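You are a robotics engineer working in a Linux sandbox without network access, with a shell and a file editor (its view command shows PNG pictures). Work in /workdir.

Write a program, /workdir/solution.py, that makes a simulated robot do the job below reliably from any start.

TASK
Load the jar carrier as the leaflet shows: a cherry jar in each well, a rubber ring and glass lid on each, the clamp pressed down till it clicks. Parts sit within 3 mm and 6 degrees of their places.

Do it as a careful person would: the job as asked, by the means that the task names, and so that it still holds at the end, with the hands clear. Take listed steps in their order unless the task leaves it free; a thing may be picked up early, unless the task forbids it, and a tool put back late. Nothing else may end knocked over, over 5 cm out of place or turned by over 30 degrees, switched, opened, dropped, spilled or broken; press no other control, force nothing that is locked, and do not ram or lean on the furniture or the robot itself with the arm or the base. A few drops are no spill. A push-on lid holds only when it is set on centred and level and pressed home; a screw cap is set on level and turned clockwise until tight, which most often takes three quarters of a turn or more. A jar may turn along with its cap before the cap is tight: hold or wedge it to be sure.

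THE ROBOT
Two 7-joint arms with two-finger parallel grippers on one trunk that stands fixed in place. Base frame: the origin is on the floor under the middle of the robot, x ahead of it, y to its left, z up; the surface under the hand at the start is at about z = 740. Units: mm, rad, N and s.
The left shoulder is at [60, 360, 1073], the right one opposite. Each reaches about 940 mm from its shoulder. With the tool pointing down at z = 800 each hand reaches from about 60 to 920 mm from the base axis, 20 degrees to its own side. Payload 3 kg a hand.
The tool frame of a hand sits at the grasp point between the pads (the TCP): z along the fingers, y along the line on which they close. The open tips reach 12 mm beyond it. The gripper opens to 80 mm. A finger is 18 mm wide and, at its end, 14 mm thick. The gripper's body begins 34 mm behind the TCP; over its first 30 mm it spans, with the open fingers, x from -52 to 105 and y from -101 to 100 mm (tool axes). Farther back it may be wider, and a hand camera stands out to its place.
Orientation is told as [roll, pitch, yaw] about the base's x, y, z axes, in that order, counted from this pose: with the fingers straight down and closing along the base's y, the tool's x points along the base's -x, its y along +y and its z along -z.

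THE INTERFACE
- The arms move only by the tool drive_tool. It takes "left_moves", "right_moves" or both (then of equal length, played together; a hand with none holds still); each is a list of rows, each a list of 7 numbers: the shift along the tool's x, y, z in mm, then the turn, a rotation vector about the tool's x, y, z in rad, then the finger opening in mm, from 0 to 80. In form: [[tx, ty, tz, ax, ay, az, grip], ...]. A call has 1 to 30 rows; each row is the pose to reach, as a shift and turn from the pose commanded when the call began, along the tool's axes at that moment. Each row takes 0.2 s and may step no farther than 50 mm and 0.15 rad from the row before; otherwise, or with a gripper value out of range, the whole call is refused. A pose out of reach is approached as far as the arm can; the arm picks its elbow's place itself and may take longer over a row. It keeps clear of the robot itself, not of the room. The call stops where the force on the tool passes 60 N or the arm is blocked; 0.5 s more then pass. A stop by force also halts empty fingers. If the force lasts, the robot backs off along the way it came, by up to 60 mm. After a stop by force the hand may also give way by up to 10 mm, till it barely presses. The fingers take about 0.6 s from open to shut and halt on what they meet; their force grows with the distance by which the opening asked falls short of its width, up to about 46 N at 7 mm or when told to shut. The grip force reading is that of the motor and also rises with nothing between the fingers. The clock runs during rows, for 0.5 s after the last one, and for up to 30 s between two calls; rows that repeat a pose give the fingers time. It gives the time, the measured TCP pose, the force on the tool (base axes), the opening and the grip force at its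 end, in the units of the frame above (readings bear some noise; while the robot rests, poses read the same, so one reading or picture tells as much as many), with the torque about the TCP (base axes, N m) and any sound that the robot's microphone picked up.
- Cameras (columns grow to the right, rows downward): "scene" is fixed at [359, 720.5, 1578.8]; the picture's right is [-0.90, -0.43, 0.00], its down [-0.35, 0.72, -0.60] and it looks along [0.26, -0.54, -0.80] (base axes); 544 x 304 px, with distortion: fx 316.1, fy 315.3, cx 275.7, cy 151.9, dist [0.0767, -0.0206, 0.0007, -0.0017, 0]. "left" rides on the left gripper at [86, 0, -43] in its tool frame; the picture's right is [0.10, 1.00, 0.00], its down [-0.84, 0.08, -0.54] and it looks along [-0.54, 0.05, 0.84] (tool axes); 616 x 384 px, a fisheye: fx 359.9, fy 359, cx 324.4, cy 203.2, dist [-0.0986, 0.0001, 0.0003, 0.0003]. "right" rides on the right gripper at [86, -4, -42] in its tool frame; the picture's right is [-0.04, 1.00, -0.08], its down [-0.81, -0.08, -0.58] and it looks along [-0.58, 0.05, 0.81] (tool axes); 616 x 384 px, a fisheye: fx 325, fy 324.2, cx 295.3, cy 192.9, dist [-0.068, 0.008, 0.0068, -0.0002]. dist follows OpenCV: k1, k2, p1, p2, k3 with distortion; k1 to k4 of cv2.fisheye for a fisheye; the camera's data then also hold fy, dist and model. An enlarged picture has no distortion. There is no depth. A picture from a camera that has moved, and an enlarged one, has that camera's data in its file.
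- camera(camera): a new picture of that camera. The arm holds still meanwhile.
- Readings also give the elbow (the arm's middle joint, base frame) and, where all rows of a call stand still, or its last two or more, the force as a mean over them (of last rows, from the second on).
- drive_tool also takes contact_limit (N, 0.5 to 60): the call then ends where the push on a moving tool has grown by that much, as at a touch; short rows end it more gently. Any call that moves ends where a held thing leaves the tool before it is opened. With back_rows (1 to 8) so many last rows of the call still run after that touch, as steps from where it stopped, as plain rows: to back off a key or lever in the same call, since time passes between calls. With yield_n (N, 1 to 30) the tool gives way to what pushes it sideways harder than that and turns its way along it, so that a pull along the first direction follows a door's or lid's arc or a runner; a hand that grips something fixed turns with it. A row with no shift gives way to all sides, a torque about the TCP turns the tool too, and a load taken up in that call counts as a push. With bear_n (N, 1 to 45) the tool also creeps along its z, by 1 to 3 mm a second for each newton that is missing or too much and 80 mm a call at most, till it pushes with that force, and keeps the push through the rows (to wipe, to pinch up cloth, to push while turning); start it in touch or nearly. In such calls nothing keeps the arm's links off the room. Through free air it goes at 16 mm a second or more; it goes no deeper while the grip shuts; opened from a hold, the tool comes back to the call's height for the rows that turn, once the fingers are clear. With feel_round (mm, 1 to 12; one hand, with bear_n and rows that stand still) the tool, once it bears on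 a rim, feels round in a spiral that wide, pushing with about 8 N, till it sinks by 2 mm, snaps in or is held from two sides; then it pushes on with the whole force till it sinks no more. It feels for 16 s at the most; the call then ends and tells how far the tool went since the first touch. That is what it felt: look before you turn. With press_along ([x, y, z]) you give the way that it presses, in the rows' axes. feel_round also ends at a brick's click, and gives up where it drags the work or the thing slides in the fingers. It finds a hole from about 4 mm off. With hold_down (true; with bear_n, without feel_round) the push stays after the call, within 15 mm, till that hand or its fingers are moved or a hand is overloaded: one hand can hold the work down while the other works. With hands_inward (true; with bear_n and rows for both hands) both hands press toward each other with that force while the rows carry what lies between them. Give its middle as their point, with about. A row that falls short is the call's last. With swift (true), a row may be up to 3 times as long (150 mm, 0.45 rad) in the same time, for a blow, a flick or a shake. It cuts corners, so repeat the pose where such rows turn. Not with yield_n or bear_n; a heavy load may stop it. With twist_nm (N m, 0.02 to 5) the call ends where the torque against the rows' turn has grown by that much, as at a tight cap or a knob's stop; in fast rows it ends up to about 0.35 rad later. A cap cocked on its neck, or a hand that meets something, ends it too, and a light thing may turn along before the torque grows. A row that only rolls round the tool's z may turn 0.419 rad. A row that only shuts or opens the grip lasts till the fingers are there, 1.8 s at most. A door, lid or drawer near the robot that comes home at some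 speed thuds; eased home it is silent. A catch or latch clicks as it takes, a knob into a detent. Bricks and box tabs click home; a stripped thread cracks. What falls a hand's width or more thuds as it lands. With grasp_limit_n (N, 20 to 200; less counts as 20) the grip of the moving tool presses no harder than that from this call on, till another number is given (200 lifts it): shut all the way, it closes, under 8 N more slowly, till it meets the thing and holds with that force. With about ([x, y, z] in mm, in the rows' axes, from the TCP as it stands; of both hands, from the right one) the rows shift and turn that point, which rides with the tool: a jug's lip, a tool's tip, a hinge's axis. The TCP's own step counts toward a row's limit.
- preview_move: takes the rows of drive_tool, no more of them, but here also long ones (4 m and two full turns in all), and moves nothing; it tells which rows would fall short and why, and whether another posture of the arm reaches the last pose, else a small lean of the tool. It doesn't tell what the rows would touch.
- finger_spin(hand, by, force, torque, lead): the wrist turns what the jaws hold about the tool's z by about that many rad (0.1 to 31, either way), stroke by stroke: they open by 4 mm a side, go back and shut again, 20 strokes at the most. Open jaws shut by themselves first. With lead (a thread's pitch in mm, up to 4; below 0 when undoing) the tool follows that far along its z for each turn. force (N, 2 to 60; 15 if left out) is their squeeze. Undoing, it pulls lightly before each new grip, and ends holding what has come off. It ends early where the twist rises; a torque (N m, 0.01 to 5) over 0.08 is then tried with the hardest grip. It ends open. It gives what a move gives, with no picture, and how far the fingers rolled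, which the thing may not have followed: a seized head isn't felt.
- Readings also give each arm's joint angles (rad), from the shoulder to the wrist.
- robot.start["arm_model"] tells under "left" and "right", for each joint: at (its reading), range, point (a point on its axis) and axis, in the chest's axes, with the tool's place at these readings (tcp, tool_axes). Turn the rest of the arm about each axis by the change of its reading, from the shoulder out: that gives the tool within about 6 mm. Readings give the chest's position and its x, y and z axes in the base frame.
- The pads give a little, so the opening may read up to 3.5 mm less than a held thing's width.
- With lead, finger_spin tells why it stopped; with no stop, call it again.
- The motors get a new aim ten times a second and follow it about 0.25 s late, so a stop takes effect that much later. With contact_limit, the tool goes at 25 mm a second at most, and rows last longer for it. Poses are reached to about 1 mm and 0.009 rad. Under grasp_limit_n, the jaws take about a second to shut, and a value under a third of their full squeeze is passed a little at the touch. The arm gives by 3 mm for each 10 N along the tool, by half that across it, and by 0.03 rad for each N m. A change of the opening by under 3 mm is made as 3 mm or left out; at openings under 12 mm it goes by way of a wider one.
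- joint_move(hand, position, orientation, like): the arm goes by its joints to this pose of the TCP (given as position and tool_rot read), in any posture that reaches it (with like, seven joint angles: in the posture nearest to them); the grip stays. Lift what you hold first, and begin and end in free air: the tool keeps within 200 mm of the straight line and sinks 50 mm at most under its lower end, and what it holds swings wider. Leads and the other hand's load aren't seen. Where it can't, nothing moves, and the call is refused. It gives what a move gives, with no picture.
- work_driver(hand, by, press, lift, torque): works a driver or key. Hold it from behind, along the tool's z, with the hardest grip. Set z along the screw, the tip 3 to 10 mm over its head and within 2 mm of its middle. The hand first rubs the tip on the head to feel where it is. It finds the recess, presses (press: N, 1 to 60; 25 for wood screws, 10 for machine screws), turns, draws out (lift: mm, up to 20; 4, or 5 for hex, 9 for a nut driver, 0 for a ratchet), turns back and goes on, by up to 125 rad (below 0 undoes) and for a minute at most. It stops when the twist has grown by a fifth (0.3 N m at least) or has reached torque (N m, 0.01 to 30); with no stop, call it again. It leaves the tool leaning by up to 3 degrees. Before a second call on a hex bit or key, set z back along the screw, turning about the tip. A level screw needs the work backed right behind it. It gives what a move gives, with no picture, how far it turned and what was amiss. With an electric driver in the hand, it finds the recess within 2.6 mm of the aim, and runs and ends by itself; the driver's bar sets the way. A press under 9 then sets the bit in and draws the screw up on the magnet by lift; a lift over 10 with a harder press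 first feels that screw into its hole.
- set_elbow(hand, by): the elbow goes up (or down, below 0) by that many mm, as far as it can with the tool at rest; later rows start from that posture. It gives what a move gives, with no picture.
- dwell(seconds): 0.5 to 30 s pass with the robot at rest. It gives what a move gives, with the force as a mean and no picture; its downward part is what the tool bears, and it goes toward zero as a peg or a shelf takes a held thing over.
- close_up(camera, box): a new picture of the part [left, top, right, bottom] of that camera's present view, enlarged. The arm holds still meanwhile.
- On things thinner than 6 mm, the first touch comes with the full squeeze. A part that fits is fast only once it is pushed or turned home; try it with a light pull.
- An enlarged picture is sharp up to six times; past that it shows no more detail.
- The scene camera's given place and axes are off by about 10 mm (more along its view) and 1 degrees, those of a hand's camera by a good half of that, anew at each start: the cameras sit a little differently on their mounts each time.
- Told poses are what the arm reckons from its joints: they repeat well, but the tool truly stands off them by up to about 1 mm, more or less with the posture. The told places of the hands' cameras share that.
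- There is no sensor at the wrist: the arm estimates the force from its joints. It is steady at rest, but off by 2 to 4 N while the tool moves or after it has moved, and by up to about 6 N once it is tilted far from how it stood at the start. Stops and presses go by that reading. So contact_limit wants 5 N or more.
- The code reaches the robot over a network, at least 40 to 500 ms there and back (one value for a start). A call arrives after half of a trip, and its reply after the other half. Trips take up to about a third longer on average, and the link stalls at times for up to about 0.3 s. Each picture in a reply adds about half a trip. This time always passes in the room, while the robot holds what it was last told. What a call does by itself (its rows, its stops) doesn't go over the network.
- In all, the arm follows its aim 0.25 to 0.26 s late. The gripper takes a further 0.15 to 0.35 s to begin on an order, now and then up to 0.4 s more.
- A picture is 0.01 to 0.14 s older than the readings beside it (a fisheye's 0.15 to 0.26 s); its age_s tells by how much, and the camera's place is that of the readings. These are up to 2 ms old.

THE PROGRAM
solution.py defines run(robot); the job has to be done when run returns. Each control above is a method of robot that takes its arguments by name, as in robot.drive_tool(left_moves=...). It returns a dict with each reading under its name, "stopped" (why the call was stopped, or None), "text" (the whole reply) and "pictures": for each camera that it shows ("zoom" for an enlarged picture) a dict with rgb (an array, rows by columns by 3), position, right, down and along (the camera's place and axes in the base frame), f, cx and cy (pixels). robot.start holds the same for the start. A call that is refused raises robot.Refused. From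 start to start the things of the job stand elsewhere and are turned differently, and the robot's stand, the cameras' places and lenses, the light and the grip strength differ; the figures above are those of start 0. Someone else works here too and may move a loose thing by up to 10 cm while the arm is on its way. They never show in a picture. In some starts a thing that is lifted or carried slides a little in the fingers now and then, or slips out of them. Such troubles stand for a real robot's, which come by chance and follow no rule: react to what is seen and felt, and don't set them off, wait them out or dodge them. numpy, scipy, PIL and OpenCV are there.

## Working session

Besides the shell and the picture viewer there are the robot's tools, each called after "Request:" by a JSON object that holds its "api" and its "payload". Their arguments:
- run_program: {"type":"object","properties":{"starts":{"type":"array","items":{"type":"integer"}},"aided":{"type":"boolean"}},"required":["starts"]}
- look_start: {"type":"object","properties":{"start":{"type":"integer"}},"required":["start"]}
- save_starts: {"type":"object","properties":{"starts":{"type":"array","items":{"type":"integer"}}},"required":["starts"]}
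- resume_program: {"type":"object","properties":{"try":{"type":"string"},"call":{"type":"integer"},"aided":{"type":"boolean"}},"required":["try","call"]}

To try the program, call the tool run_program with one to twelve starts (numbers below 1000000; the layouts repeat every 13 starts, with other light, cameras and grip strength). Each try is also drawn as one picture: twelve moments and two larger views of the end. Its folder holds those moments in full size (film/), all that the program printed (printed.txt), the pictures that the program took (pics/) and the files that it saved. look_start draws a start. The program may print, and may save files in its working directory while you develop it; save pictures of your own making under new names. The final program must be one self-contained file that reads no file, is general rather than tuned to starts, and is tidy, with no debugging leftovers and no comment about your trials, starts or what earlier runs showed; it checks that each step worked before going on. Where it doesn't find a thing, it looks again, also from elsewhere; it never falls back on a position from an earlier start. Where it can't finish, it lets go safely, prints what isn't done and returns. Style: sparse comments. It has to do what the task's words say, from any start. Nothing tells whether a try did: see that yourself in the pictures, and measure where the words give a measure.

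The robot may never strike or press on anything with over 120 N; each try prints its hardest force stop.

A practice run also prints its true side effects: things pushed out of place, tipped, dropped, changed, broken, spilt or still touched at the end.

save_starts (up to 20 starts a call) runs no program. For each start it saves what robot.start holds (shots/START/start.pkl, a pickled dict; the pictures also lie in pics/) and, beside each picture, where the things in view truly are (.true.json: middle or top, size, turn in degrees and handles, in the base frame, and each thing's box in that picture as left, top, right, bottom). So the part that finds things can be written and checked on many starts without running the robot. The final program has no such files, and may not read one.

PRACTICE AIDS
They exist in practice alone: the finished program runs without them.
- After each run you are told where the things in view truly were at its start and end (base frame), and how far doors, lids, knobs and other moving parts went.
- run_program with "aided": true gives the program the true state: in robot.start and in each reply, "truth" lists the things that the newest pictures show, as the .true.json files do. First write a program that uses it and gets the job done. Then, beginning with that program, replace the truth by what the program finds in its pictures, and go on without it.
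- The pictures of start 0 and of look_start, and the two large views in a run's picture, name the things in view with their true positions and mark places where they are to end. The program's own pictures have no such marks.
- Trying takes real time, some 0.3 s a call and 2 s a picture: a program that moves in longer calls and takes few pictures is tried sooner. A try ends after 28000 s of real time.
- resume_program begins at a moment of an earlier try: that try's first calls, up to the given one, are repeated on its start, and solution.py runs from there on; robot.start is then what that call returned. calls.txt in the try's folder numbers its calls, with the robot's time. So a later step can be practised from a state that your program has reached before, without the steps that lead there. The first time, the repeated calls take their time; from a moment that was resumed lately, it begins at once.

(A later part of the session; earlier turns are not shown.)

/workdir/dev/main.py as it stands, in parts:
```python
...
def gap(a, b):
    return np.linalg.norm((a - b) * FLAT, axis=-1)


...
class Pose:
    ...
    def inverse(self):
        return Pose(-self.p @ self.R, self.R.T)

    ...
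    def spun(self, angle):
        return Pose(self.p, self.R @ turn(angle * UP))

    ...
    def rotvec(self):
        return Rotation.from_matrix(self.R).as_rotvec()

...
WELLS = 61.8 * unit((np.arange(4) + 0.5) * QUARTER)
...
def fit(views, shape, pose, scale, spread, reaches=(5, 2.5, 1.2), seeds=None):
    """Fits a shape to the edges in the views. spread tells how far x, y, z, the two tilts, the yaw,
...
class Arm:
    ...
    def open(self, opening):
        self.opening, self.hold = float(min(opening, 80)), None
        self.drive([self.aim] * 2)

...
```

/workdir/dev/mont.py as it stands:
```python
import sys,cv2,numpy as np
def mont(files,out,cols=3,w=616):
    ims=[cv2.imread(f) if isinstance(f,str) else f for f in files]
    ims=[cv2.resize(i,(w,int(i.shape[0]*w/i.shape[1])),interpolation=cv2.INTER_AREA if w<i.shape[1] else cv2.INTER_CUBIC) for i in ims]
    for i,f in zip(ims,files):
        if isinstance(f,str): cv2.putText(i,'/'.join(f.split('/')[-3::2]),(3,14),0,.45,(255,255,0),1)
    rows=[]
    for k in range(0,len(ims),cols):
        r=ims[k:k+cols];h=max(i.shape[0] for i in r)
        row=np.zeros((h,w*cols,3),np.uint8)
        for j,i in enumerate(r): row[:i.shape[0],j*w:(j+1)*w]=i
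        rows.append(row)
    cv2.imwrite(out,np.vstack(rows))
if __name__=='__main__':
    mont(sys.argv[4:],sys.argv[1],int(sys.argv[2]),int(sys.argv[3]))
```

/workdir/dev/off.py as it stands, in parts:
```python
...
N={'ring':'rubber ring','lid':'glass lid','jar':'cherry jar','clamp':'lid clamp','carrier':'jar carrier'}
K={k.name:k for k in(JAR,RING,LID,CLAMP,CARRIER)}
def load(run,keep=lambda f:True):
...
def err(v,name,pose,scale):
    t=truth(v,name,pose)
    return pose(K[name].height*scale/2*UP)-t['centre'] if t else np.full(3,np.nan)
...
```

```bash
cd /workdir; grep -v "   fit\|stock " runs/012_start8/printed.txt | cut -c1-230 | sed -n '30,80p'; ls runs/012_start1/film; python dev/mont.py pics/show.png 3 544 runs/012_start1/film/0[6789]* runs/012_start1/film/1*
```

```text
[105 208s] pick jar[445. 762. 734.] 
Trying again: something is in the way above the jar
[131 253s] load jar 1
[131 253s] pick jar[448. 762. 734.] 
   lower 136 left 2.5 xy [0.7 0.4] z 57.5 F [0.5, 0.3, 0.3] 
   -> left True w 51.7 rot [  0.1   0.2 -29.9]
[138 267s] put left 1
   lower 143 left 3.2 xy [ 0.9 -0.2] z 62.0 F [1.0, 0.6, 3.9] 
[146 280s] load ring 3
[146 280s] pick ring[720. 292. 734.] 
   lower 151 left 3.3 xy [0.1 0.2] z 12.2 F [0.0, 1.7, -1.4] stopped in row 11 (left hand):
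   -> left True w 6.0 rot [ 0.2  0.  15. ]
[154 296s] put left 3
   lower 159 left 4.0 xy [0.3 0.1] z 83.7 F [0.9, 0.9, 1.4] stopped in row 10 (left hand):
[164 309s] load ring 0
[164 309s] pick ring[572.  75. 734.] 
   lower 169 left 3.0 xy [ 0.1 -0. ] z 11.9 F [-1.4, 2.0, -0.6] stopped in row 11 (left hand):
   -> left True w 6.1 rot [  0.   -0.2 -29.7]
[172 323s] put left 0
   lower 177 left 4.3 xy [0.2 0.3] z 83.8 F [0.7, 0.6, -1.2] stopped in row 10 (left hand):
[182 338s] load ring 2
[182 338s] pick ring[622. -70. 734.] 
   lower 192 left 3.3 xy [-0.2 -0.4] z 12.2 F [1.7, 0.0, -0.9] stopped in row 11 (left hand):
   -> left True w 6.0 rot [0.  0.  0.3]
[195 372s] put left 2
   lower 200 left 4.3 xy [0.4 0. ] z 83.8 F [-0.8, 1.9, -0.4] stopped in row 10 (left hand):
[205 386s] load ring 1
[205 386s] pick ring[860.  40. 734.] 
   lower 211 left 3.8 xy [-0.1 -0.5] z 15.1 F [-1.9, -0.5, 0.2] stopped in row 11 (left hand):
   -> left False w 3.9 rot [   0.    37.8 -179.8]
[214 407s] set_down left 
   lower 218 left 2.6 xy [ 0.2 -0.3] z 16.2 F [-2.6, -0.6, 0.0] stopped in row 6 (left hand): 
[220 416s] pick ring[765.   0. 734.] 
   lower 225 left 3.3 xy [-0.5 -0.9] z 12.2 F [0.6, 0.6, 0.1] stopped in row 11 (left hand):
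   -> left True w 5.8 rot [   0.    -0.4 -149.8]
[228 431s] put left 1
   lower 233 left 4.2 xy [0.1 0.1] z 83.8 F [2.4, -0.4, -1.2] stopped in row 10 (left hand):
[238 447s] load lid 3
[238 447s] pick lid[655.  72. 734.] 
   lower 243 left 1.1 xy [ 0.5 -0.7] z 16.8 F [-0.3, 0.7, -0.2] 
   -> left True w 51.2 rot [  0.1  -0.3 -90.1]
[245 460s] put left 3
   lower 250 left 2.4 xy [ 0.5 -0.1] z 82.6 F [-0.8, 1.9, 2.7] 
[253 471s] load lid 0
[253 471s] pick lid[448.  25. 734.] 
   lower 258 left 1.3 xy [ 0.1 -0.3] z 17.0 F [0.9, -0.1, -1.4] 
   -> left True w 51.3 rot [   0.3   -0.  -120.3]
[260 484s] put left 0
   lower 265 left 2.3 xy [ 0.6 -0.1] z 82.6 F [0.5, 1.4, 3.6] 
[268 498s] load lid 2
[268 498s] pick lid[672.  -2. 734.] 
00_0s.png
01_19s.png
02_45s.png
03_67s.png
04_86s.png
05_108s.png
06_140s.png
07_169s.png
08_198s.png
09_236s.png
10_298s.png
11_345s.png
```

View /workdir/pics/show.png

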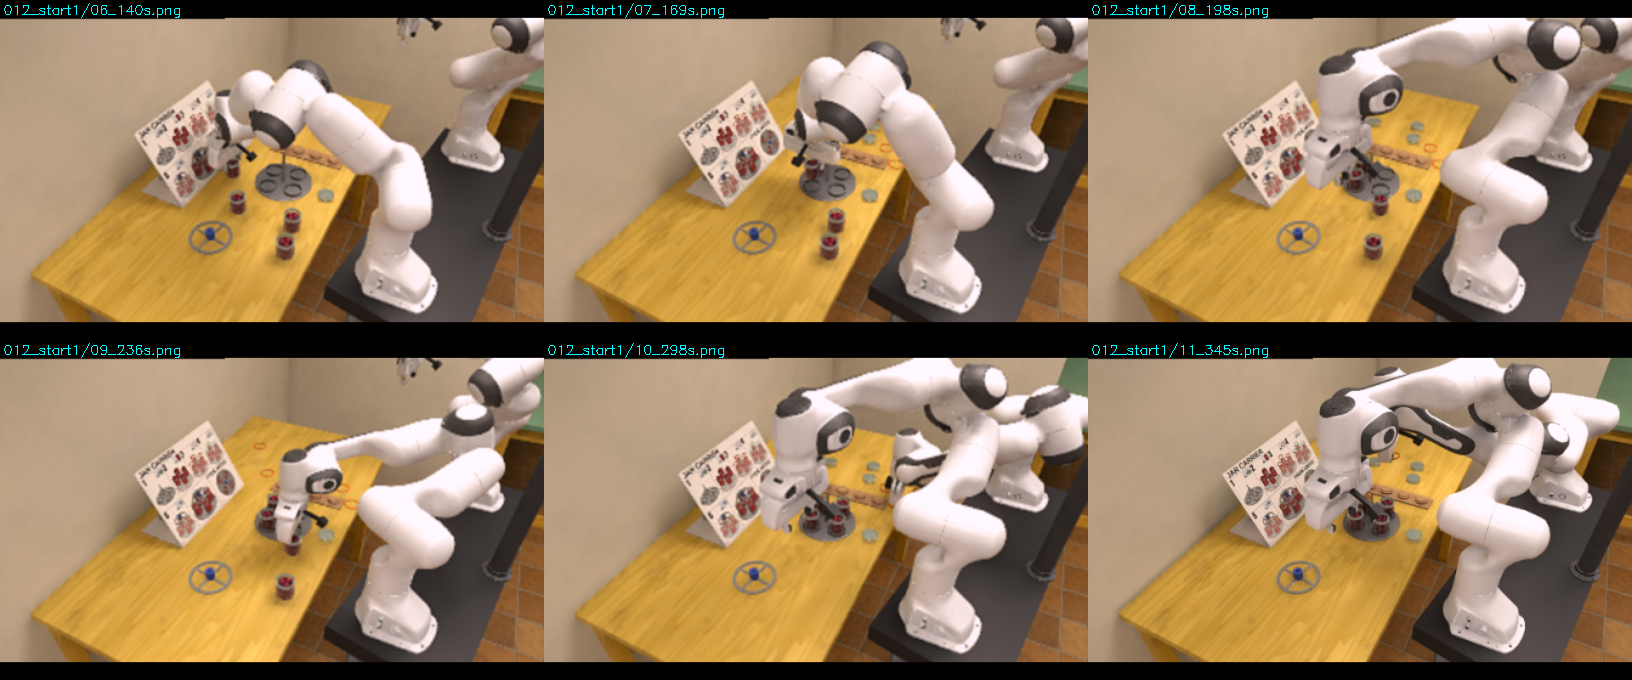

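```bash
cd /workdir; cat > solution.py <<'E'
import numpy as np
def show(t,o): print(t,o['clock'],'L',o['left_position'],o['left_elbow'],o['left_joint angles'],'\n     R',o['right_position'],o['right_elbow'],o['right_joint angles'],o['stopped'])
def run(robot):
    show('start',robot.start)
    for h in('left','right','right'):
        try:
            o=robot.set_elbow(hand=h,by=300);show('elbow '+h,o);print(o['text'][:200].replace('\n',' | '))
        except robot.Refused as e: print('refused',e)
    for h,p,like in(('left',[340,570,1100],[.64,0,0,2.15,0,.98,.64]),('right',[380,-440,1100],[-.2,0,0,2.15,0,.98,-.2])):
        try:
            o=robot.joint_move(hand=h,position=p,orientation=[0,0,0],like=like);show('jm '+h,o);print(o['text'][:200].replace('\n',' | '))
        except robot.Refused as e: print('refused',e)
E
cd dev; python off.py 4 400 012_start2:146,154,205,206,213 012_start9:369,370,377; grep -A9 "\[203 \|\[20[0-9] .*put" ../runs/012_start2/printed.txt | cut -c1-140 | head -8;  grep -A5 "\[367 " ../runs/012_start9/printed.txt | cut -c1-140
```

```text
[203 404s] put right 2
   fit 205 check_hold ring_edges q 0.84 moved [ 1.4 -0.5  0. ] err [0.6 1.2 0.2] tilt 3.2/4
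   fit 206 check_seat jar_edges q 0.97 moved [ 0.2 -1.7  0. ] err [-0.3  0.4  1. ] tilt 0.0/0
   lower 208 left 3.8 xy [0.9 0.2] z 87.3 F [0.3, -0.6, 5.3] 
   fit 213 check_seated ring_edges q 0.98 moved [-1.9  3.8  0.5] err [-1.2  0.2  0.9] tilt 0.5/0
[213 418s] reseat_ring right  
   lower 216 left 1.2 xy [0.6 0.8] z 89.8 F [-1.6, -0.3, 0.6] 
   fit 219 check_seated ring_edges q 0.98 moved [-1.6  4.1  0.4] err [-1.   0.5  0.8] tilt 0.1/0
[367 789s] put left 0
   fit 369 check_hold ring_edges q 0.93 moved [-0.3  0.8  0. ] err [ 0.5 -1.  -0.9] tilt 3.2/3
   fit 370 check_seat jar_edges q 0.66 moved [1.9 0.2 0. ] err [1.  1.4 0.9] tilt 0.0/0
   lower 372 left 2.3 xy [ 0.4 -0.2] z 88.2 F [-0.7, 0.6, 4.1] 
   fit 377 check_seated ring_edges q 0.98 moved [-0.6 -3.3 -1.9] err [ 0.4  0.1 -0.9] tilt 0.2/0
[377 805s] reseat_ring left  
```

Request:
{"api": "resume_program", "payload": {"try": "012_start1", "call": 182}}

```text
start 1: the program ran to its end; ended at 356 s after 5 calls; force stops 0; side effects: cherry ring1 is still touched; picture: runs/013_start1/film.png
truly, at the start (base frame, mm): jar carrier middle [513.0, 199.0, 804.0], turned -69.0 degrees; cherry jar middle [359.0, 371.0, 778.0], turned 95.0 degrees; rubber ring middle [362.0, -38.0, 742.0], turned -117.0 degrees; glass lid middle [349.0, 177.0, 748.0], turned -72.0 degrees; cherry jar middle [316.0, 470.0, 778.0], turned 139.0 degrees; rubber ring middle [442.0, -109.0, 742.0], turned 60.0 degrees; glass lid middle [561.0, -206.0, 748.0], turned 16.0 degrees; cherry jar middle [687.0, 276.0, 778.0], turned -162.0 degrees; rubber ring middle [751.0, -20.0, 742.0], turned -157.0 degrees; glass lid middle [730.0, -129.0, 748.0], turned -97.0 degrees; cherry jar middle [551.0, 407.0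, 778.0], turned -86.0 degrees; rubber ring middle [911.0, -178.0, 742.0], turned -48.0 degrees; glass lid middle [527.0, -117.0, 748.0], turned 68.0 degrees; lid clamp middle [545.0, 551.0, 755.0], turned -88.0 degrees; leaflet middle [833.0, 324.0, 870.0], turned -81.0 degrees; ring stand middle [531.0, 13.0, 751.0], turned -80.0 degrees
truly, at the end (base frame, mm): jar carrier middle [513.0, 199.0, 804.0], turned -69.0 degrees; cherry jar middle [487.0, 140.0, 783.0], turned 115.0 degrees; rubber ring middle [573.0, 173.0, 812.0], turned -107.0 degrees; glass lid middle [349.0, 177.0, 748.0], turned -72.0 degrees; cherry jar middle [454.0, 226.0, 783.0], turned 85.0 degrees; rubber ring middle [382.0, -463.0, 1084.0], turned -9.0 degrees; glass lid middle [561.0, -206.0, 748.0], turned 16.0 degrees; cherry jar middle [573.0, 173.0, 783.0], turned -142.0 degrees; rubber ring middle [751.0, -20.0, 742.0], turned -157.0 degrees; glass lid middle [730.0, -129.0, 748.0], turned -97.0 degrees; cherry jar middle [540.0, 259.0, 783.0], turned 175.0 degrees; rubber ring middle [911.0, -178.0, 742.0], turned -48.0 degrees; glass lid middle [527.0, -117.0, 748.0], turned 68.0 degrees; lid clamp middle [545.0, 551.0, 755.0], turned -88.0 degrees
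start 342.1 L [339.9, 570.3, 1099.7] [158.1, 127.2, 1279.9] [-1.724, -1.042, 0.838, 2.548, 0.703, 1.477, -1.293] 
     R [479.8, 146.0, 1000.3] [90.0, -35.0, 1061.0] [-1.433, -1.724, 1.108, 1.536, 1.747, 2.105, -0.145] None
elbow left 344.2 L [339.7, 570.6, 1099.7] [-32.8, 277.0, 1375.1] [-0.698, -0.648, 0.045, 2.604, 0.031, 1.185, -0.672] 
     R [480.1, 145.9, 1000.1] [90.0, -35.0, 1061.0] [-1.433, -1.724, 1.11, 1.536, 1.745, 2.103, -0.145] None
clock: 344.2 | left_position: [339.7, 570.6, 1099.7] | left_tool_rot: [0.0, -0.001, 0.001] | left_wrist_force: [0.4, 0.0, -0.2] | left_ft_torque: [-0.02, 0.07, -0.15] | left_grip_width: 67.5 | left_gripper_force:
elbow right 346.9 L [340.0, 570.2, 1099.9] [-32.8, 276.2, 1375.2] [-0.7, -0.649, 0.047, 2.604, 0.033, 1.185, -0.674] 
     R [480.7, 145.4, 1000.5] [153.0, -163.9, 1317.1] [-1.813, -0.497, 2.585, 1.625, 0.321, 1.18, 0.291] None
clock: 346.9 | left_position: [340.0, 570.2, 1099.9] | left_tool_rot: [-0.002, -0.001, 0.001] | left_wrist_force: [0.3, -0.3, -0.3] | left_ft_torque: [0.01, 0.05, -0.14] | left_grip_width: 67.5 | left_gripper_for
elbow right 348.1 L [339.9, 570.2, 1100.0] [-32.8, 276.2, 1375.2] [-0.7, -0.649, 0.047, 2.604, 0.033, 1.185, -0.674] 
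     R [480.5, 145.7, 1000.7] [173.1, -182.0, 1322.0] [-2.012, -0.456, 2.829, 1.628, 0.195, 1.159, 0.367] None
clock: 348.1 | left_position: [339.9, 570.2, 1100.0] | left_tool_rot: [0.0, -0.001, 0.001] | left_wrist_force: [0.1, -0.1, 0.0] | left_ft_torque: [-0.01, 0.02, -0.16] | left_grip_width: 67.5 | left_gripper_force:
jm left 350.3 L [339.8, 569.9, 1100.0] [-120.8, 438.1, 1332.9] [0.147, -0.836, -0.656, 2.578, -0.49, 1.314, -0.194] 
     R [480.4, 145.7, 1000.6] [171.9, -181.1, 1321.8] [-2.012, -0.456, 2.827, 1.628, 0.195, 1.159, 0.367] None
clock: 350.3 | left_position: [339.8, 569.9, 1100.0] | left_tool_rot: [0.003, 0.0, 0.004] | left_wrist_force: [-1.2, -0.7, -0.5] | left_ft_torque: [0.07, 0.03, -0.06] | left_grip_width: 67.5 | left_gripper_force:
jm right 355.7 L [340.0, 570.0, 1100.0] [-121.1, 437.1, 1333.8] [0.145, -0.834, -0.656, 2.578, -0.489, 1.312, -0.194] 
     R [380.1, -439.7, 1099.9] [-83.1, -327.8, 1365.0] [-0.227, -0.719, -0.016, 2.649, -0.012, 1.213, -0.23] None
clock: 355.7 | left_position: [340.0, 570.0, 1100.0] | left_tool_rot: [0.003, 0.0, 0.004] | left_wrist_force: [-1.5, 0.4, -0.3] | left_ft_torque: [-0.16, 0.03, -0.11] | left_grip_width: 67.5 | left_gripper_force:
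```

View /workdir/pics/show.png

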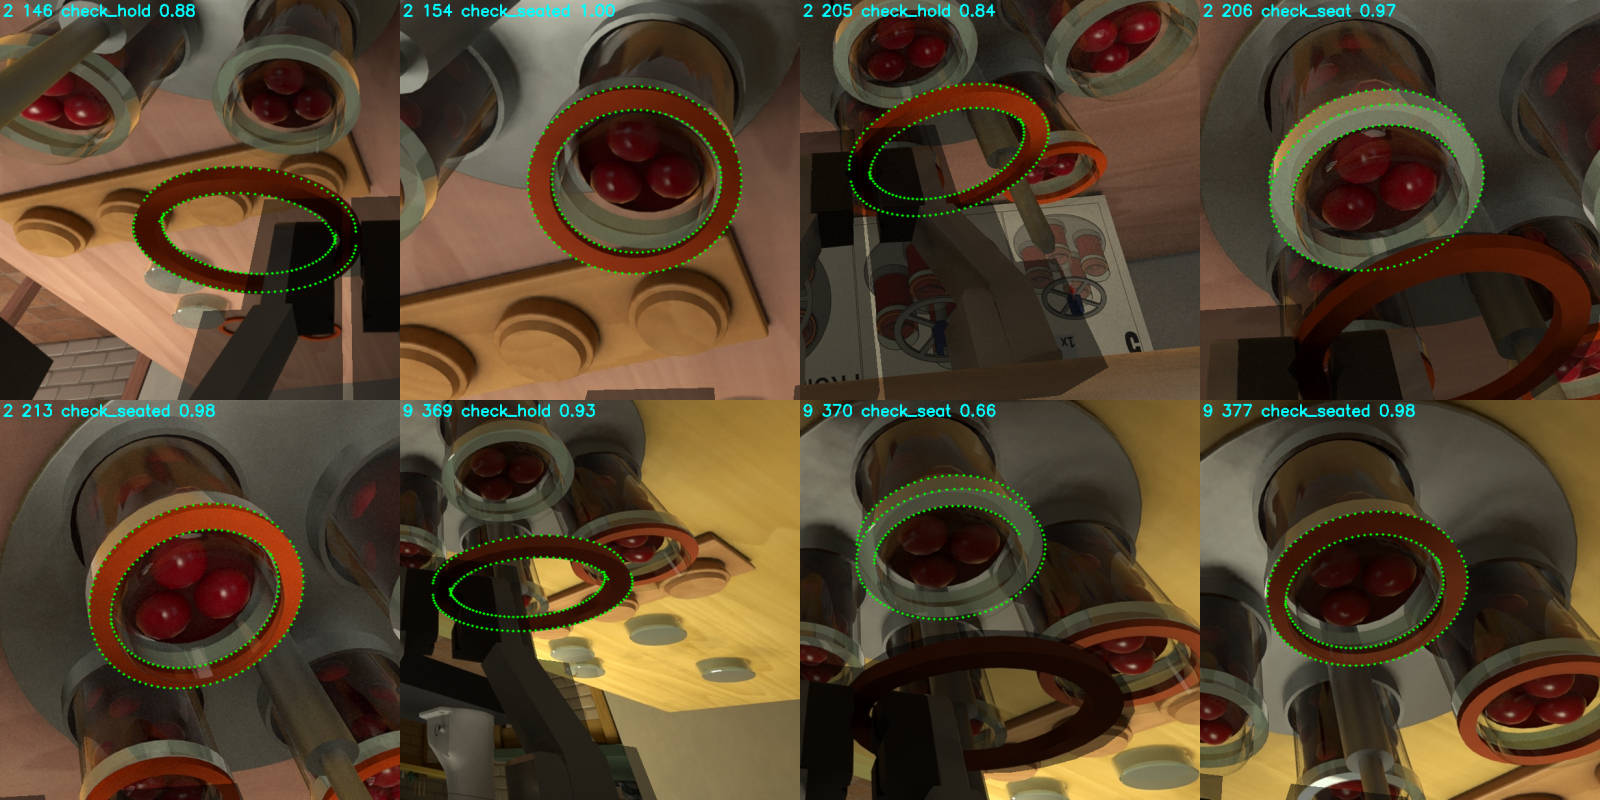

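```bash
cd /workdir/dev; cat > t_end.py <<'E'
from off import *
import json
for path in sorted(glob.glob(f'/workdir/runs/{sys.argv[1]}/fits.pkl')):
    F,P=pickle.load(open(path,'rb'))
    T=P[max(P)]['truth'];C=[t for t in T if t['name']=='jar carrier']
    if not C: continue
    C=C[0];s=C['size'][0]/200;car=Pose(C['centre']).spun(np.radians(C['yaw']));W=car(WELLS*s)
    o=[]
    for n in('jar','ring','lid'):
        o.append(n)
        for w in W:
            t=[t for t in T if t['name']==N[n] and gap(np.array(t['centre']),w)<15]
            if t: o.append('%s'%(np.array(t[0]['centre'])-w)[:2])
    print(path.split('/')[-2],s,*o)
print(json.dumps(T[0]),json.dumps(C))
E
python t_end.py '01[12]_start*'; sed -n 1,40p ../start0/pics/000_scene.json | head -c 1500; ls ../start0/pics ../shots/0/pics
```

```text
011_start3 1.015 jar [0.4 0.9] [0.1 1.4] [0.6 0.1] [0.9 0.6] ring [0.4 1.9] [0.1 1.4] [0.6 0.1] [0.9 0.6] lid [-0.6  1.9] [-0.9  0.4] [-0.4  0.1] [1.9 0.6]
012_start0 0.985 jar [1.4 0.6] [0.4 0.4] [-0.4  0.4] [-1.4 -0.4] ring [1.4 0.6] [1.4 0.4] [-0.4 -0.6] [-1.4 -0.4] lid [1.4 0.6] [1.4 0.4] [-1.4 -0.6] [-1.4 -1.4]
012_start1 1.035 jar [1.6 0. ] [1.  1.6] [-0.6  1. ] [ 0.  -0.6] ring [1.6 0. ] [-2.   2.6] lid
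012_start10 0.995 jar [0.3 1. ] [-0.  -0.7] [ 0.7 -0. ] [ 1.  -1.3] ring [-0.7  1. ] [-2.  -4.7] [ 0.  -1.3] lid
012_start11 1.02 jar [ 0.5 -0.6] [-0.4  0.5] [-0.5 -0.4] [ 0.4 -1.5] ring [ 0.5 -0.6] [-0.4  1.5] [-0.5  0.6] [ 1.4 -1.5] lid [ 0.5 -1.6] [-0.4  1.5] [-0.5  0.6] [ 0.4 -1.5]
012_start12 1.055 jar [ 0.4 -0.8] [0.8 0.4] [-0.4  0.8] [-0.8 -0.4] ring [-0.6 -0.8] [0.8 0.4] [0.6 1.8] [-0.8 -0.4] lid [ 0.4 -0.8] [0.8 0.4] [-0.4  1.8] [ 0.2 -0.4]
012_start2 0.99 jar [0.3 0.7] [-0.7  0.3] [-1.3  1.3] [-1.3  0.7] ring [0.3 0.7] [-0.7  0.3] [-1.3  1.3] [-1.3  0.7] lid [0.3 0.7] [-0.7  0.3] [-1.3  1.3] [-1.3 -0.3]
012_start4 1.005 jar ring lid
012_start5 1.065 jar [-0.7  0.2] [-0.2 -0.7] [-0.3 -0.2] ring lid
012_start6 1.025 jar [0.2 0.4] ring lid
012_start7 1.075 jar ring lid
012_start8 0.94 jar [1.3 0.6] [ 0.4 -0.7] [ 0.7 -1.6] [ 0.6 -0.3] ring [1.3 0.6] [ 0.4 -0.7] [ 0.7 -1.6] [0.6 0.7] lid [2.3 0.6] [ 0.4 -0.7]
012_start9 1.01 jar [-0.6 -1.4] [ 1.4 -0.6] [0.6 0.4] [-0.4 -0.4] ring [-0.6 -0.4] [ 1.4 -0.6] [0.6 0.4] [-0.4 -0.4] lid [ 0.4 -0.4] [ 1.4 -0.6] [1.6 0.4] [-0.4 -0.4]
{"name": "jar carrier", "centre": [742.0, 218.0, 803.0], "size": [202.0, 202.0, 124.0], "yaw": -88.0, "tilt": 0, "foot_top_z": [741.0, 865.0]} {"name": "jar carrier", "centre": [742.0, 218.0, 803.0], "size": [202.0, 202.0, 124.0], "yaw": -88.0, "tilt": 0, "foot_top_z": [741.0, 865.0]}
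{"position": [359.0, 720.5, 1578.8], "right": [-0.9006, -0.4347, 0.0], "down": [-0.3464, 0.7177, -0.6041], "along": [0.2626, -0.5441, -0.7969], "f": 316.1, "cx": 275.7, "cy": 151.9, "fy": 315.3, "dist": [0.0767, -0.0206, 0.0007, -0.0017, 0], "model": "radial", "age_s": 0.091}../shots/0/pics:
000_left.json
000_left.png
000_left.true.json
000_right.json
000_right.png
000_right.true.json
000_scene.json
000_scene.png
000_scene.true.json

../start0/pics:
000_left.json
000_left.png
000_right.json
000_right.png
000_scene.json
000_scene.png
```

```bash
cd /workdir/dev; cat > t_z.py <<'E'
from off import *
from collections import defaultdict
R=defaultdict(lambda:defaultdict(list));seen=set()
for f in load(sys.argv[1],lambda f:f['where'] in('inspect','check_seated','check_carrier','check_hold','calibrate')):
    if f['where']=='calibrate':
        if len(f['V'])==1 or f['q']<0.5: continue
        for v in f['V']:
            r=fit([v],K[f['name']].edges,Pose(*f['result']),v.picture['truth'][0]['size'][0]/{'jar carrier':200}.get(v.picture['truth'][0]['name'],1e9) or 1,(5,5,5,.1,.1)) if 0 else None
        R[f['run'],f['v'].arm.side]['cal']=[f['name'],f['result'][0][:2].round(),round(f['q'],2)];continue
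    if (f['run'],f['call']) in seen: continue
    seen.add((f['run'],f['call']))
    v=f['v'];k=K[f['name']]
    r=fit([v],k.edges,Pose(*f['result']),f['scale'],(5,5,5,0,0,.1*k.fourfold),(2.5,1.2,1.2))
    if r.quality>0.7: R[f['run'],v.arm.side][f['where'][-4:]+':'+k.name].append(err(v,k.name,r.pose,f['scale'])[2])
for k,d in R.items():
    print(k[0][9:],k[1][0],d.pop('cal'),' '.join('%s %.1f'%(n,np.nanmean(x)) for n,x in sorted(d.items())))
E
python t_z.py '01[12]_start*'; sed -n 9,24p ../runs/012_start9/printed.txt | cut -c1-120
```

```text
3 l ['ring', array([403., 205.]), np.float64(0.99)] hold:jar 0.3 hold:lid -0.3 hold:ring 1.0 pect:clamp 0.7 pect:jar 0.5 pect:lid 1.1 pect:ring 0.5 rier:carrier 1.2
3 r ['ring', array([ 505., -186.]), np.float64(1.0)] hold:ring 0.9 pect:ring -0.4
0 l ['jar', array([557., 378.]), np.float64(0.98)] ated:clamp -0.4 ated:jar 0.1 ated:lid 0.1 ated:ring 0.5 hold:clamp 0.3 hold:jar -0.1 hold:lid -1.1 hold:ring 0.5 pect:clamp 0.3 pect:jar -0.0 pect:lid 0.5 pect:ring 0.0 rier:carrier 0.0
0 r ['ring', array([ 531., -204.]), np.float64(1.0)] ated:lid 0.6 ated:ring 0.6 hold:lid -1.0 hold:ring 0.3 pect:lid 0.6 pect:ring 0.4
1 l ['ring', array([362., -38.]), np.float64(0.88)] ated:jar 0.4 hold:jar -0.3 pect:jar 0.1 rier:carrier 0.5
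1 r ['ring', array([ 441., -109.]), np.float64(0.96)] ated:ring 0.9 hold:ring -0.2 pect:ring 0.3
10 l ['jar', array([557., 103.]), np.float64(0.82)] ated:jar 1.4 ated:ring 1.2 hold:jar 1.2 hold:ring 0.0 pect:jar 1.3 pect:ring 0.3 rier:carrier 2.3
10 r ['ring', array([ 499., -152.]), np.float64(1.0)] ated:ring 0.5 hold:ring 0.0 pect:ring 0.7 rier:carrier 2.4
11 l ['lid', array([502., 105.]), np.float64(0.72)] ated:clamp 2.2 ated:jar 2.2 ated:lid 1.8 ated:ring 2.5 hold:clamp 2.6 hold:jar 1.8 hold:lid 1.2 hold:ring 0.6 pect:clamp 1.8 pect:jar 2.2 pect:lid 1.3 pect:ring 2.1 rier:carrier 2.3
11 r ['ring', array([ 679., -269.]), np.float64(0.98)] ated:lid 0.0 ated:ring 1.2 hold:lid -0.6 hold:ring 2.2 pect:lid -0.1 pect:ring 0.0
12 l ['ring', array([551., 552.]), np.float64(0.93)] ated:clamp 0.8 ated:jar 0.5 ated:lid -0.3 ated:ring 0.3 hold:clamp 0.6 hold:jar 0.8 hold:lid -0.6 hold:ring 1.2 pect:clamp 0.9 pect:jar 1.1 pect:lid 0.5 pect:ring 1.0 rier:carrier 0.7
12 r ['ring', array([653., -44.]), np.float64(0.92)] 
2 l ['lid', array([501., -14.]), np.float64(0.77)] ated:clamp -0.3 ated:jar 1.3 ated:lid 0.5 ated:ring 0.7 hold:clamp 1.1 hold:jar 0.6 hold:lid -0.2 hold:ring -0.5 pect:clamp 0.1 pect:jar 1.6 pect:lid 1.0 pect:ring 0.2 rier:carrier 0.8
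2 r ['ring', array([ 543., -165.]), np.float64(0.91)] ated:lid 0.2 ated:ring 0.8 hold:lid -0.5 hold:ring 1.1 pect:lid 0.5 pect:ring 0.4
4 l ['ring', array([330., 221.]), np.float64(0.98)] rier:carrier 2.1
4 r ['ring', array([549., -60.]), np.float64(0.95)] rier:carrier -0.1
5 l ['ring', array([347.,  42.]), np.float64(1.0)] ated:jar 0.9 hold:jar 0.4 pect:jar 0.5 rier:carrier 0.8
5 r ['ring', array([576.,  24.]), np.float64(1.0)] 
6 l ['ring', array([650., 432.]), np.float64(0.81)] ated:jar 0.7 hold:jar -0.0 pect:jar 0.8 rier:carrier 1.3
6 r ['ring', array([390., -10.]), np.float64(0.95)] 
8 l ['ring', array([572.,  76.]), np.float64(0.94)] ated:jar 0.3 ated:lid 1.1 ated:ring 0.3 hold:jar 0.3 hold:lid 1.3 hold:ring 1.0 pect:jar 0.8 pect:lid 0.6 pect:ring 0.6 rier:carrier 1.0
8 r ['ring', array([625., -68.]), np.float64(0.99)] pect:ring -1.4
9 l ['ring', array([518., 165.]), np.float64(0.99)] ated:clamp -1.7 ated:jar -0.7 ated:lid -2.1 ated:ring -0.8 hold:clamp -2.1 hold:jar -1.3 hold:lid -1.9 hold:ring -0.1 pect:clamp -1.4 pect:jar -0.5 pect:lid -1.2 pect:ring -1.2 rier:carrier -1.3
9 r ['ring', array([517., 166.]), np.float64(1.0)] hold:lid 0.6 hold:ring 1.6 pect:lid 1.6 pect:ring 0.2
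[30 77s] calibrate left
   fit 33 calibrate ring q 1.00 moved [ 4.4  7.6 16.9] err [-2.6  7.6 17.1] tilt 0.0/0
   fit 35 calibrate ring q 1.00 moved [ 4.6  4.5 18.9] err [-2.4  4.5 19. ] tilt 0.0/0
   fit 37 calibrate ring q 1.00 moved [ 1.1 -2.7 16.4] err [-5.9 -2.7 16.5] tilt 0.0/0
   fit 39 calibrate ring q 1.00 moved [ 3.6  6.1 16.3] err [-3.4  6.1 16.5] tilt 0.0/0
   fit 41 calibrate ring q 1.00 moved [12.7  4.9 16.2] err [ 5.7  4.9 16.4] tilt 0.0/0
   fit 43 calibrate ring q 1.00 moved [12.3 -4.8 16.1] err [ 5.3 -4.8 16.2] tilt 0.0/0
   fit 43 calibrate ring_edges q 0.99 moved [7.5 0.1 0. ] err [0.5 0.1 0.2] tilt 0.1/0
   -> 1.011 [-5.6 -3.9 13.4]
[43 100s] calibrate right
   fit 47 calibrate ring q 1.00 moved [ 0.6  0.7 -4. ] err [-6.4  0.7 -3.9] tilt 0.0/0
   fit 49 calibrate ring q 1.00 moved [ 1.2 -2.7 -3. ] err [-5.8 -2.7 -2.8] tilt 0.0/0
   fit 51 calibrate ring q 1.00 moved [ 5.2  5.1 -4.5] err [-1.8  5.1 -4.3] tilt 0.0/0
   fit 53 calibrate ring q 1.00 moved [ 2.8 -0.2 -4.5] err [-4.2 -0.2 -4.3] tilt 0.0/0
   fit 55 calibrate ring q 1.00 moved [ 7.7 -4.1 -4. ] err [ 0.7 -4.1 -3.9] tilt 0.0/0
   fit 57 calibrate ring q 1.00 moved [11.9  1.2 -4.1] err [ 4.9  1.2 -4. ] tilt 0.0/0
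```

```bash
cd /workdir/dev; cat > t_z2.py <<'E'
from off import *
S={'0':.985,'1':1.035,'2':.99,'3':1.015,'4':1.005,'5':1.065,'6':1.025,'7':1.075,'8':.94,'9':1.01,'10':.995,'11':1.02,'12':1.055}
for f in load(sys.argv[1],lambda f:f['where']=='calibrate' and len(f['views'])>1 and f['q']>.5 and f['views'][0]['side']=='left'):
    k=K[f['name']];s=S[f['run'][9:]];o=[]
    for v in f['V']:
        r=fit([v],k.edges,Pose(*f['result']),s,(5,5,5,.1,.1),(2.5,1.2,1.2));o.append(err(v,k.name,r.pose,s))
    a=f['v'].arm
    print(f['run'][9:],k.name,*o,'rot',np.degrees((a.told_mount.inverse()@a.mount).rotvec()),(a.told_mount.inverse()@a.mount).p,f['v'].picture.get('age_s'))
E
python t_z2.py '01[12]_start*'
```

```text
3 ring [0.5 0.4 0.6] [0.5 0.2 0.5] [ 0.3 -0.1  0.7] [0.5 0.2 0.5] [0.9 0.5 0.7] [0.7 0.4 0.6] rot [ 0.1 -0.   0.4] [ 3.9  2.7 -3.4] 0.204
0 ring [-0.7 -0.1 -4.7] [-0.6 -0.1 -4.8] [-0.9 -0.2 -4.2] [-0.9  0.2 -3.9] [-0.6  0.1 -4.5] [-0.6 -0.1 -4.5] rot [-0.6 -0.1 -0.3] [ 0.8 -2.  -0.9] 0.192
0 jar [ 0.3 -0.5  0.9] [ 0.4 -1.1  1.6] [ 0.4 -0.8  1. ] [ 0.3 -0.8  1.1] [ 1.  -0.5  0.8] [ 0.8 -0.3  1. ] rot [-0.4 -0.2 -0.3] [ 1.1  1.5 -4.9] 0.212
0 jar [-0.6 -0.   0.7] [-0.8 -0.7  1.2] [-0.5 -0.6  0.8] [-0.6 -0.2  0.9] [-0.2 -0.2  0.2] [ 0.1 -0.1  0.5] rot [-0.4 -0.1 -0.2] [ 0.8  1.3 -4.6] 0.19
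1 ring [-0.4 -0.   0.7] [-0.7  0.   1.1] [-0.2 -0.1  0.7] [-0.4  0.3  0.9] [-0.7  0.   0.9] [-0.4 -0.1  0.8] rot [ 0.4 -0.1  0.1] [ 3.2  0.  10. ] 0.183
10 lid [ 1.2 -3.3 -3.6] [ 1.5 -0.5 -0.8] [ 0.5 -0.4  0.6] [ 0.3 -0.6  1.2] [-0.1 -2.9 -2.4] [-0.4 -0.1 -1.2] rot [-0.   0.5 -0.1] [-6.7  0.4  6.2] 0.223
10 jar [-0.7 -0.9  2.3] [-0.9 -1.9  1.7] [-0.9 -2.3  2.5] [-1.2 -1.4  2.3] [ 0.  -1.4  2.4] [ 0.4 -1.8  2.4] rot [-0.1  0.3  0.1] [-6.2  0.1  5.8] 0.226
11 lid [-0.1  1.2  1.4] [-0.3  0.4  1.2] [-0.   0.4  1.2] [-0.4  0.6  1.4] [0.6 0.5 0.2] [-0.2  0.8 -1. ] rot [0.1 0.3 0.3] [-1.2 -0.3 -3.7] 0.251
12 ring [ 1.5 -0.7 -0.4] [ 1.3  0.3 -0.7] [ 0.7 -0.  -0.2] [ 0.7 -0.2  0.4] [ 0.8 -0.7  0.7] [ 0.6 -0.7  0.5] rot [-0.3 -0.   0.2] [-3.9 -1.7 -7.6] 0.194
2 lid [ 0.3 -0.8 -1.9] [ 1.   0.7 -0.5] [0.1 0.4 1.1] [0.2 0.8 0.5] [-0.7 -1.  -2.2] [-0.8  1.4 -1. ] rot [-0.2 -0.1 -0.8] [ 0.4 -3.1  6.6] 0.191
4 ring [0.3 0.5 1. ] [-0.2  0.4  1.8] [-0.2  0.1  2.1] [-0.4  0.7  2. ] [0.7 1.1 1.9] [0.9 0.4 1.7] rot [ 0.2 -0.1  0.6] [-0.7 -6.1 -3.7] 0.249
5 ring [-0.1 -1.3 -1. ] [ 0.8 -0.1 -1.1] [-0.2  0.4 -0.5] [ 0.1 -0.6 -0.3] [-0.6 -1.1 -0.5] [-1.   0.1 -0.4] rot [ 0.3 -0.1  0.4] [-0.3 -1.7  1.6] 0.219
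5 ring [-0.1 -0.9 -0.3] [ 0.1 -0.4  0.2] [-0.3 -0.5  0.7] [ 0.1 -0.5  0.5] [-0.1 -0.3  0.6] [-0.1 -0.4  0.8] rot [0.2 0.  0.3] [-1.  -2.   0.2] 0.245
6 ring [-0.4 -0.5  0.8] [-0.4 -0.8  0.8] [-0.1 -0.7  0.8] [-0.3 -1.   0.3] [-0.1 -0.7  0.1] [-0.2 -0.7  0.4] rot [-0.1  0.2 -0.1] [-0.5 -2.8 -1.1] 0.221
8 ring [-0.5 -0.5 -0.8] [ 0.2  0.  -1.4] [-0.4  0.3 -0.2] [-0.7 -0.2 -0.2] [-0.7 -0.2 -0.2] [-0.8 -0.2 -0.4] rot [0.  0.1 0.3] [ 0.6 -0.4  9.1] 0.203
9 ring [ 0.6 -0.1 -0.3] [ 0.7  0.2 -0.1] [ 0.5 -0.   0.4] [0.3 0.2 0.3] [0.6 0.  0.1] [0.5 0.1 0.3] rot [ 0.4  0.  -0.5] [-2.8 -4.1 14.2] 0.181
```

```bash
cd /workdir; grep -B4 -A2 "left the tool\|thud" runs/01[12]_start*/printed.txt | cut -c6-200; grep -v "stock \|inspect" runs/012_start8/printed.txt | cut -c1-200 | tail -22;  grep -v "stock \|inspect" runs/012_start10/printed.txt | cut -c1-200 | grep -B7 -A3 -m2 "Trying"
```

```text
011_start3/printed.txt-[90 215s] pick jar[520. 702. 731.] 
011_start3/printed.txt-   fit 93 inspect jar q 0.97 moved [4.1 2.3 0. ] err [0.1 0.8 0.1] tilt 0.0/0
011_start3/printed.txt-   fit 93 inspect jar_edges q 0.96 moved [-0.1  0.1  0. ] err [0.1 0.8 0.1] tilt 0.1/0
011_start3/printed.txt-   lower 95 left 1.9 xy [ 0.2 -0.1] z 60.6 F [-0.1, -0.3, 1.9] 
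011_start3/printed.txt:   ! 97 stopped in row 2 (left hand): the held thing left the tool; the commanded pose is now the measured one []
011_start3/printed.txt-Trying again: the jar is not in the fingers
011_start3/printed.txt-[117 271s] take_stock 

012_start5/printed.txt-[208 412s] set_down left
012_start5/printed.txt-   fit 209 check_hold jar_edges q 0.58 moved [-1.1 -1.3  0. ] err [ 8.3 -3.7  8.6] tilt 8.1/3
012_start5/printed.txt-   lower 211 left 3.6 xy [-0.2 -1.1] z 77.4 F [-0.1, 0.5, -1.6] stopped in row 7 (left hand): 
012_start5/printed.txt-Trying again: the spot is not free
012_start5/printed.txt:   ! 225 stopped in row 7 (left hand): the held thing left the tool; the commanded pose is now the measured one ['heard: thud']
012_start5/printed.txt-Trying again: the jar is not in the fingers
012_start5/printed.txt-[243 472s] take_stock 
   fit 375 check_carrier carrier q 0.80 moved [0.  0.6 0. ] err [-1.  -0.3  0. ] tilt 0.0/0 dyaw 0.2
[375 682s] load lid 2
[375 682s] set_down left
   fit 376 check_hold lid_edges q 0.73 moved [ 0.1  0.  -0. ] err [-2.7  0.8  3.1] tilt 14.6/10
   lower 379 left 8.1 xy [-0.2 -0.6] z 22.6 F [0.0, 0.3, 2.0] stopped in row 3 (left hand): 
Trying again: the spot is not free
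Not finished: too many setbacks
   ! 381 None ['left hand out of reach, approached as far as the arm can: row 14 (row 14: joint 5, 6 at its end (1 is at the shoulder); short by 8.0 mm and 0.052 rad)']
Traceback (most recent call last):
  File "solution.py", line 1014, in run
    try: _run(_Robot(robot))
         ~~~~^^^^^^^^^^^^^^^
  File "solution.py", line 940, in run
    job.cross(arm, arm.rest)
    ~~~~~~~~~^^^^^^^^^^^^^^^
  File "solution.py", line 662, in cross
    arm.move(*(end for end, pose in zip(ends, (arm.aim, goal)) if end.p[2] > pose.p[2]), goal)
    ~~~~~~~~^^^^^^^^^^^^^^^^^^^^^^^^^^^^^^^^^^^^^^^^^^^^^^^^^^^^^^^^^^^^^^^^^^^^^^^^^^^^^^^^^^
  File "solution.py", line 451, in move
    raise Setback(f"the {self.side} arm did not get there")
<run_path>.Setback: the left arm did not get there
cpu 28 real 979
   fit 51 calibrate ring q 1.00 moved [ 4.2 -5.9 -3.4] err [ 4.2 -3.4 -3.1] tilt 0.0/0
   fit 53 calibrate ring q 1.00 moved [ 4.2  0.  -3.3] err [ 4.2  2.5 -3.1] tilt 0.0/0
   fit 55 calibrate ring q 1.00 moved [-2.   1.5 -3.3] err [-2.  4. -3.] tilt 0.0/0
   fit 57 calibrate ring q 1.00 moved [-3.8 -4.9 -2.9] err [-3.8 -2.4 -2.7] tilt 0.0/0
   fit 57 calibrate ring_edges q 0.97 moved [ 0.4 -2.8  0. ] err [ 0.4 -0.3  0.2] tilt 0.1/0
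   -> 0.9938 [ 4.7 -2.3  0.2]
   fit 60 check_carrier carrier q 0.32 moved [7.3 0.4 0. ] err [-0.2 -1.1  0.8] tilt 0.0/0 dyaw 0.2
Trying again: the carrier is not where it was
[78 160s] touch_table right
   lower 83 left 25.2 xy [0.3 0.9] z 12.2 F [0.1, -0.7, 3.4] stopped in row 16 (right hand)
   -> 748
--
[242 506s] put right 1
   fit 244 check_hold ring_edges q 0.96 moved [-0.4  4.1  0. ] err [ 0.7  3.1 -0.2] tilt 4.6/5
   fit 245 check_seat jar_edges q 0.94 moved [1.5 0.  0. ] err [0.4 0.4 1. ] tilt 0.0/0
   lower 247 left 2.6 xy [0.4 1.2] z 87.8 F [0.0, 0.6, 1.1] stopped in row 11 (right hand)
   fit 252 check_seated ring_edges q 0.97 moved [-1.4 -2.8  4.6] err [-0.1  0.3  0.3] tilt 11.7/12
[252 524s] reseat_ring right  
   ! 254 None ['right hand out of reach, approached as far as the arm can: row 2 (row 2: the arm is stretched; short by 20.0 mm and 0.0 rad)']
Trying again: the right arm did not get there
   fit 275 check_carrier carrier q 0.89 moved [ 0.2 -0.1  0. ] err [-0.1 -0.4  1.7] tilt 0.0/0 dyaw -0.1
[275 563s] load ring 1
[275 563s] pick ring[ 600. -405.  748.] 
```

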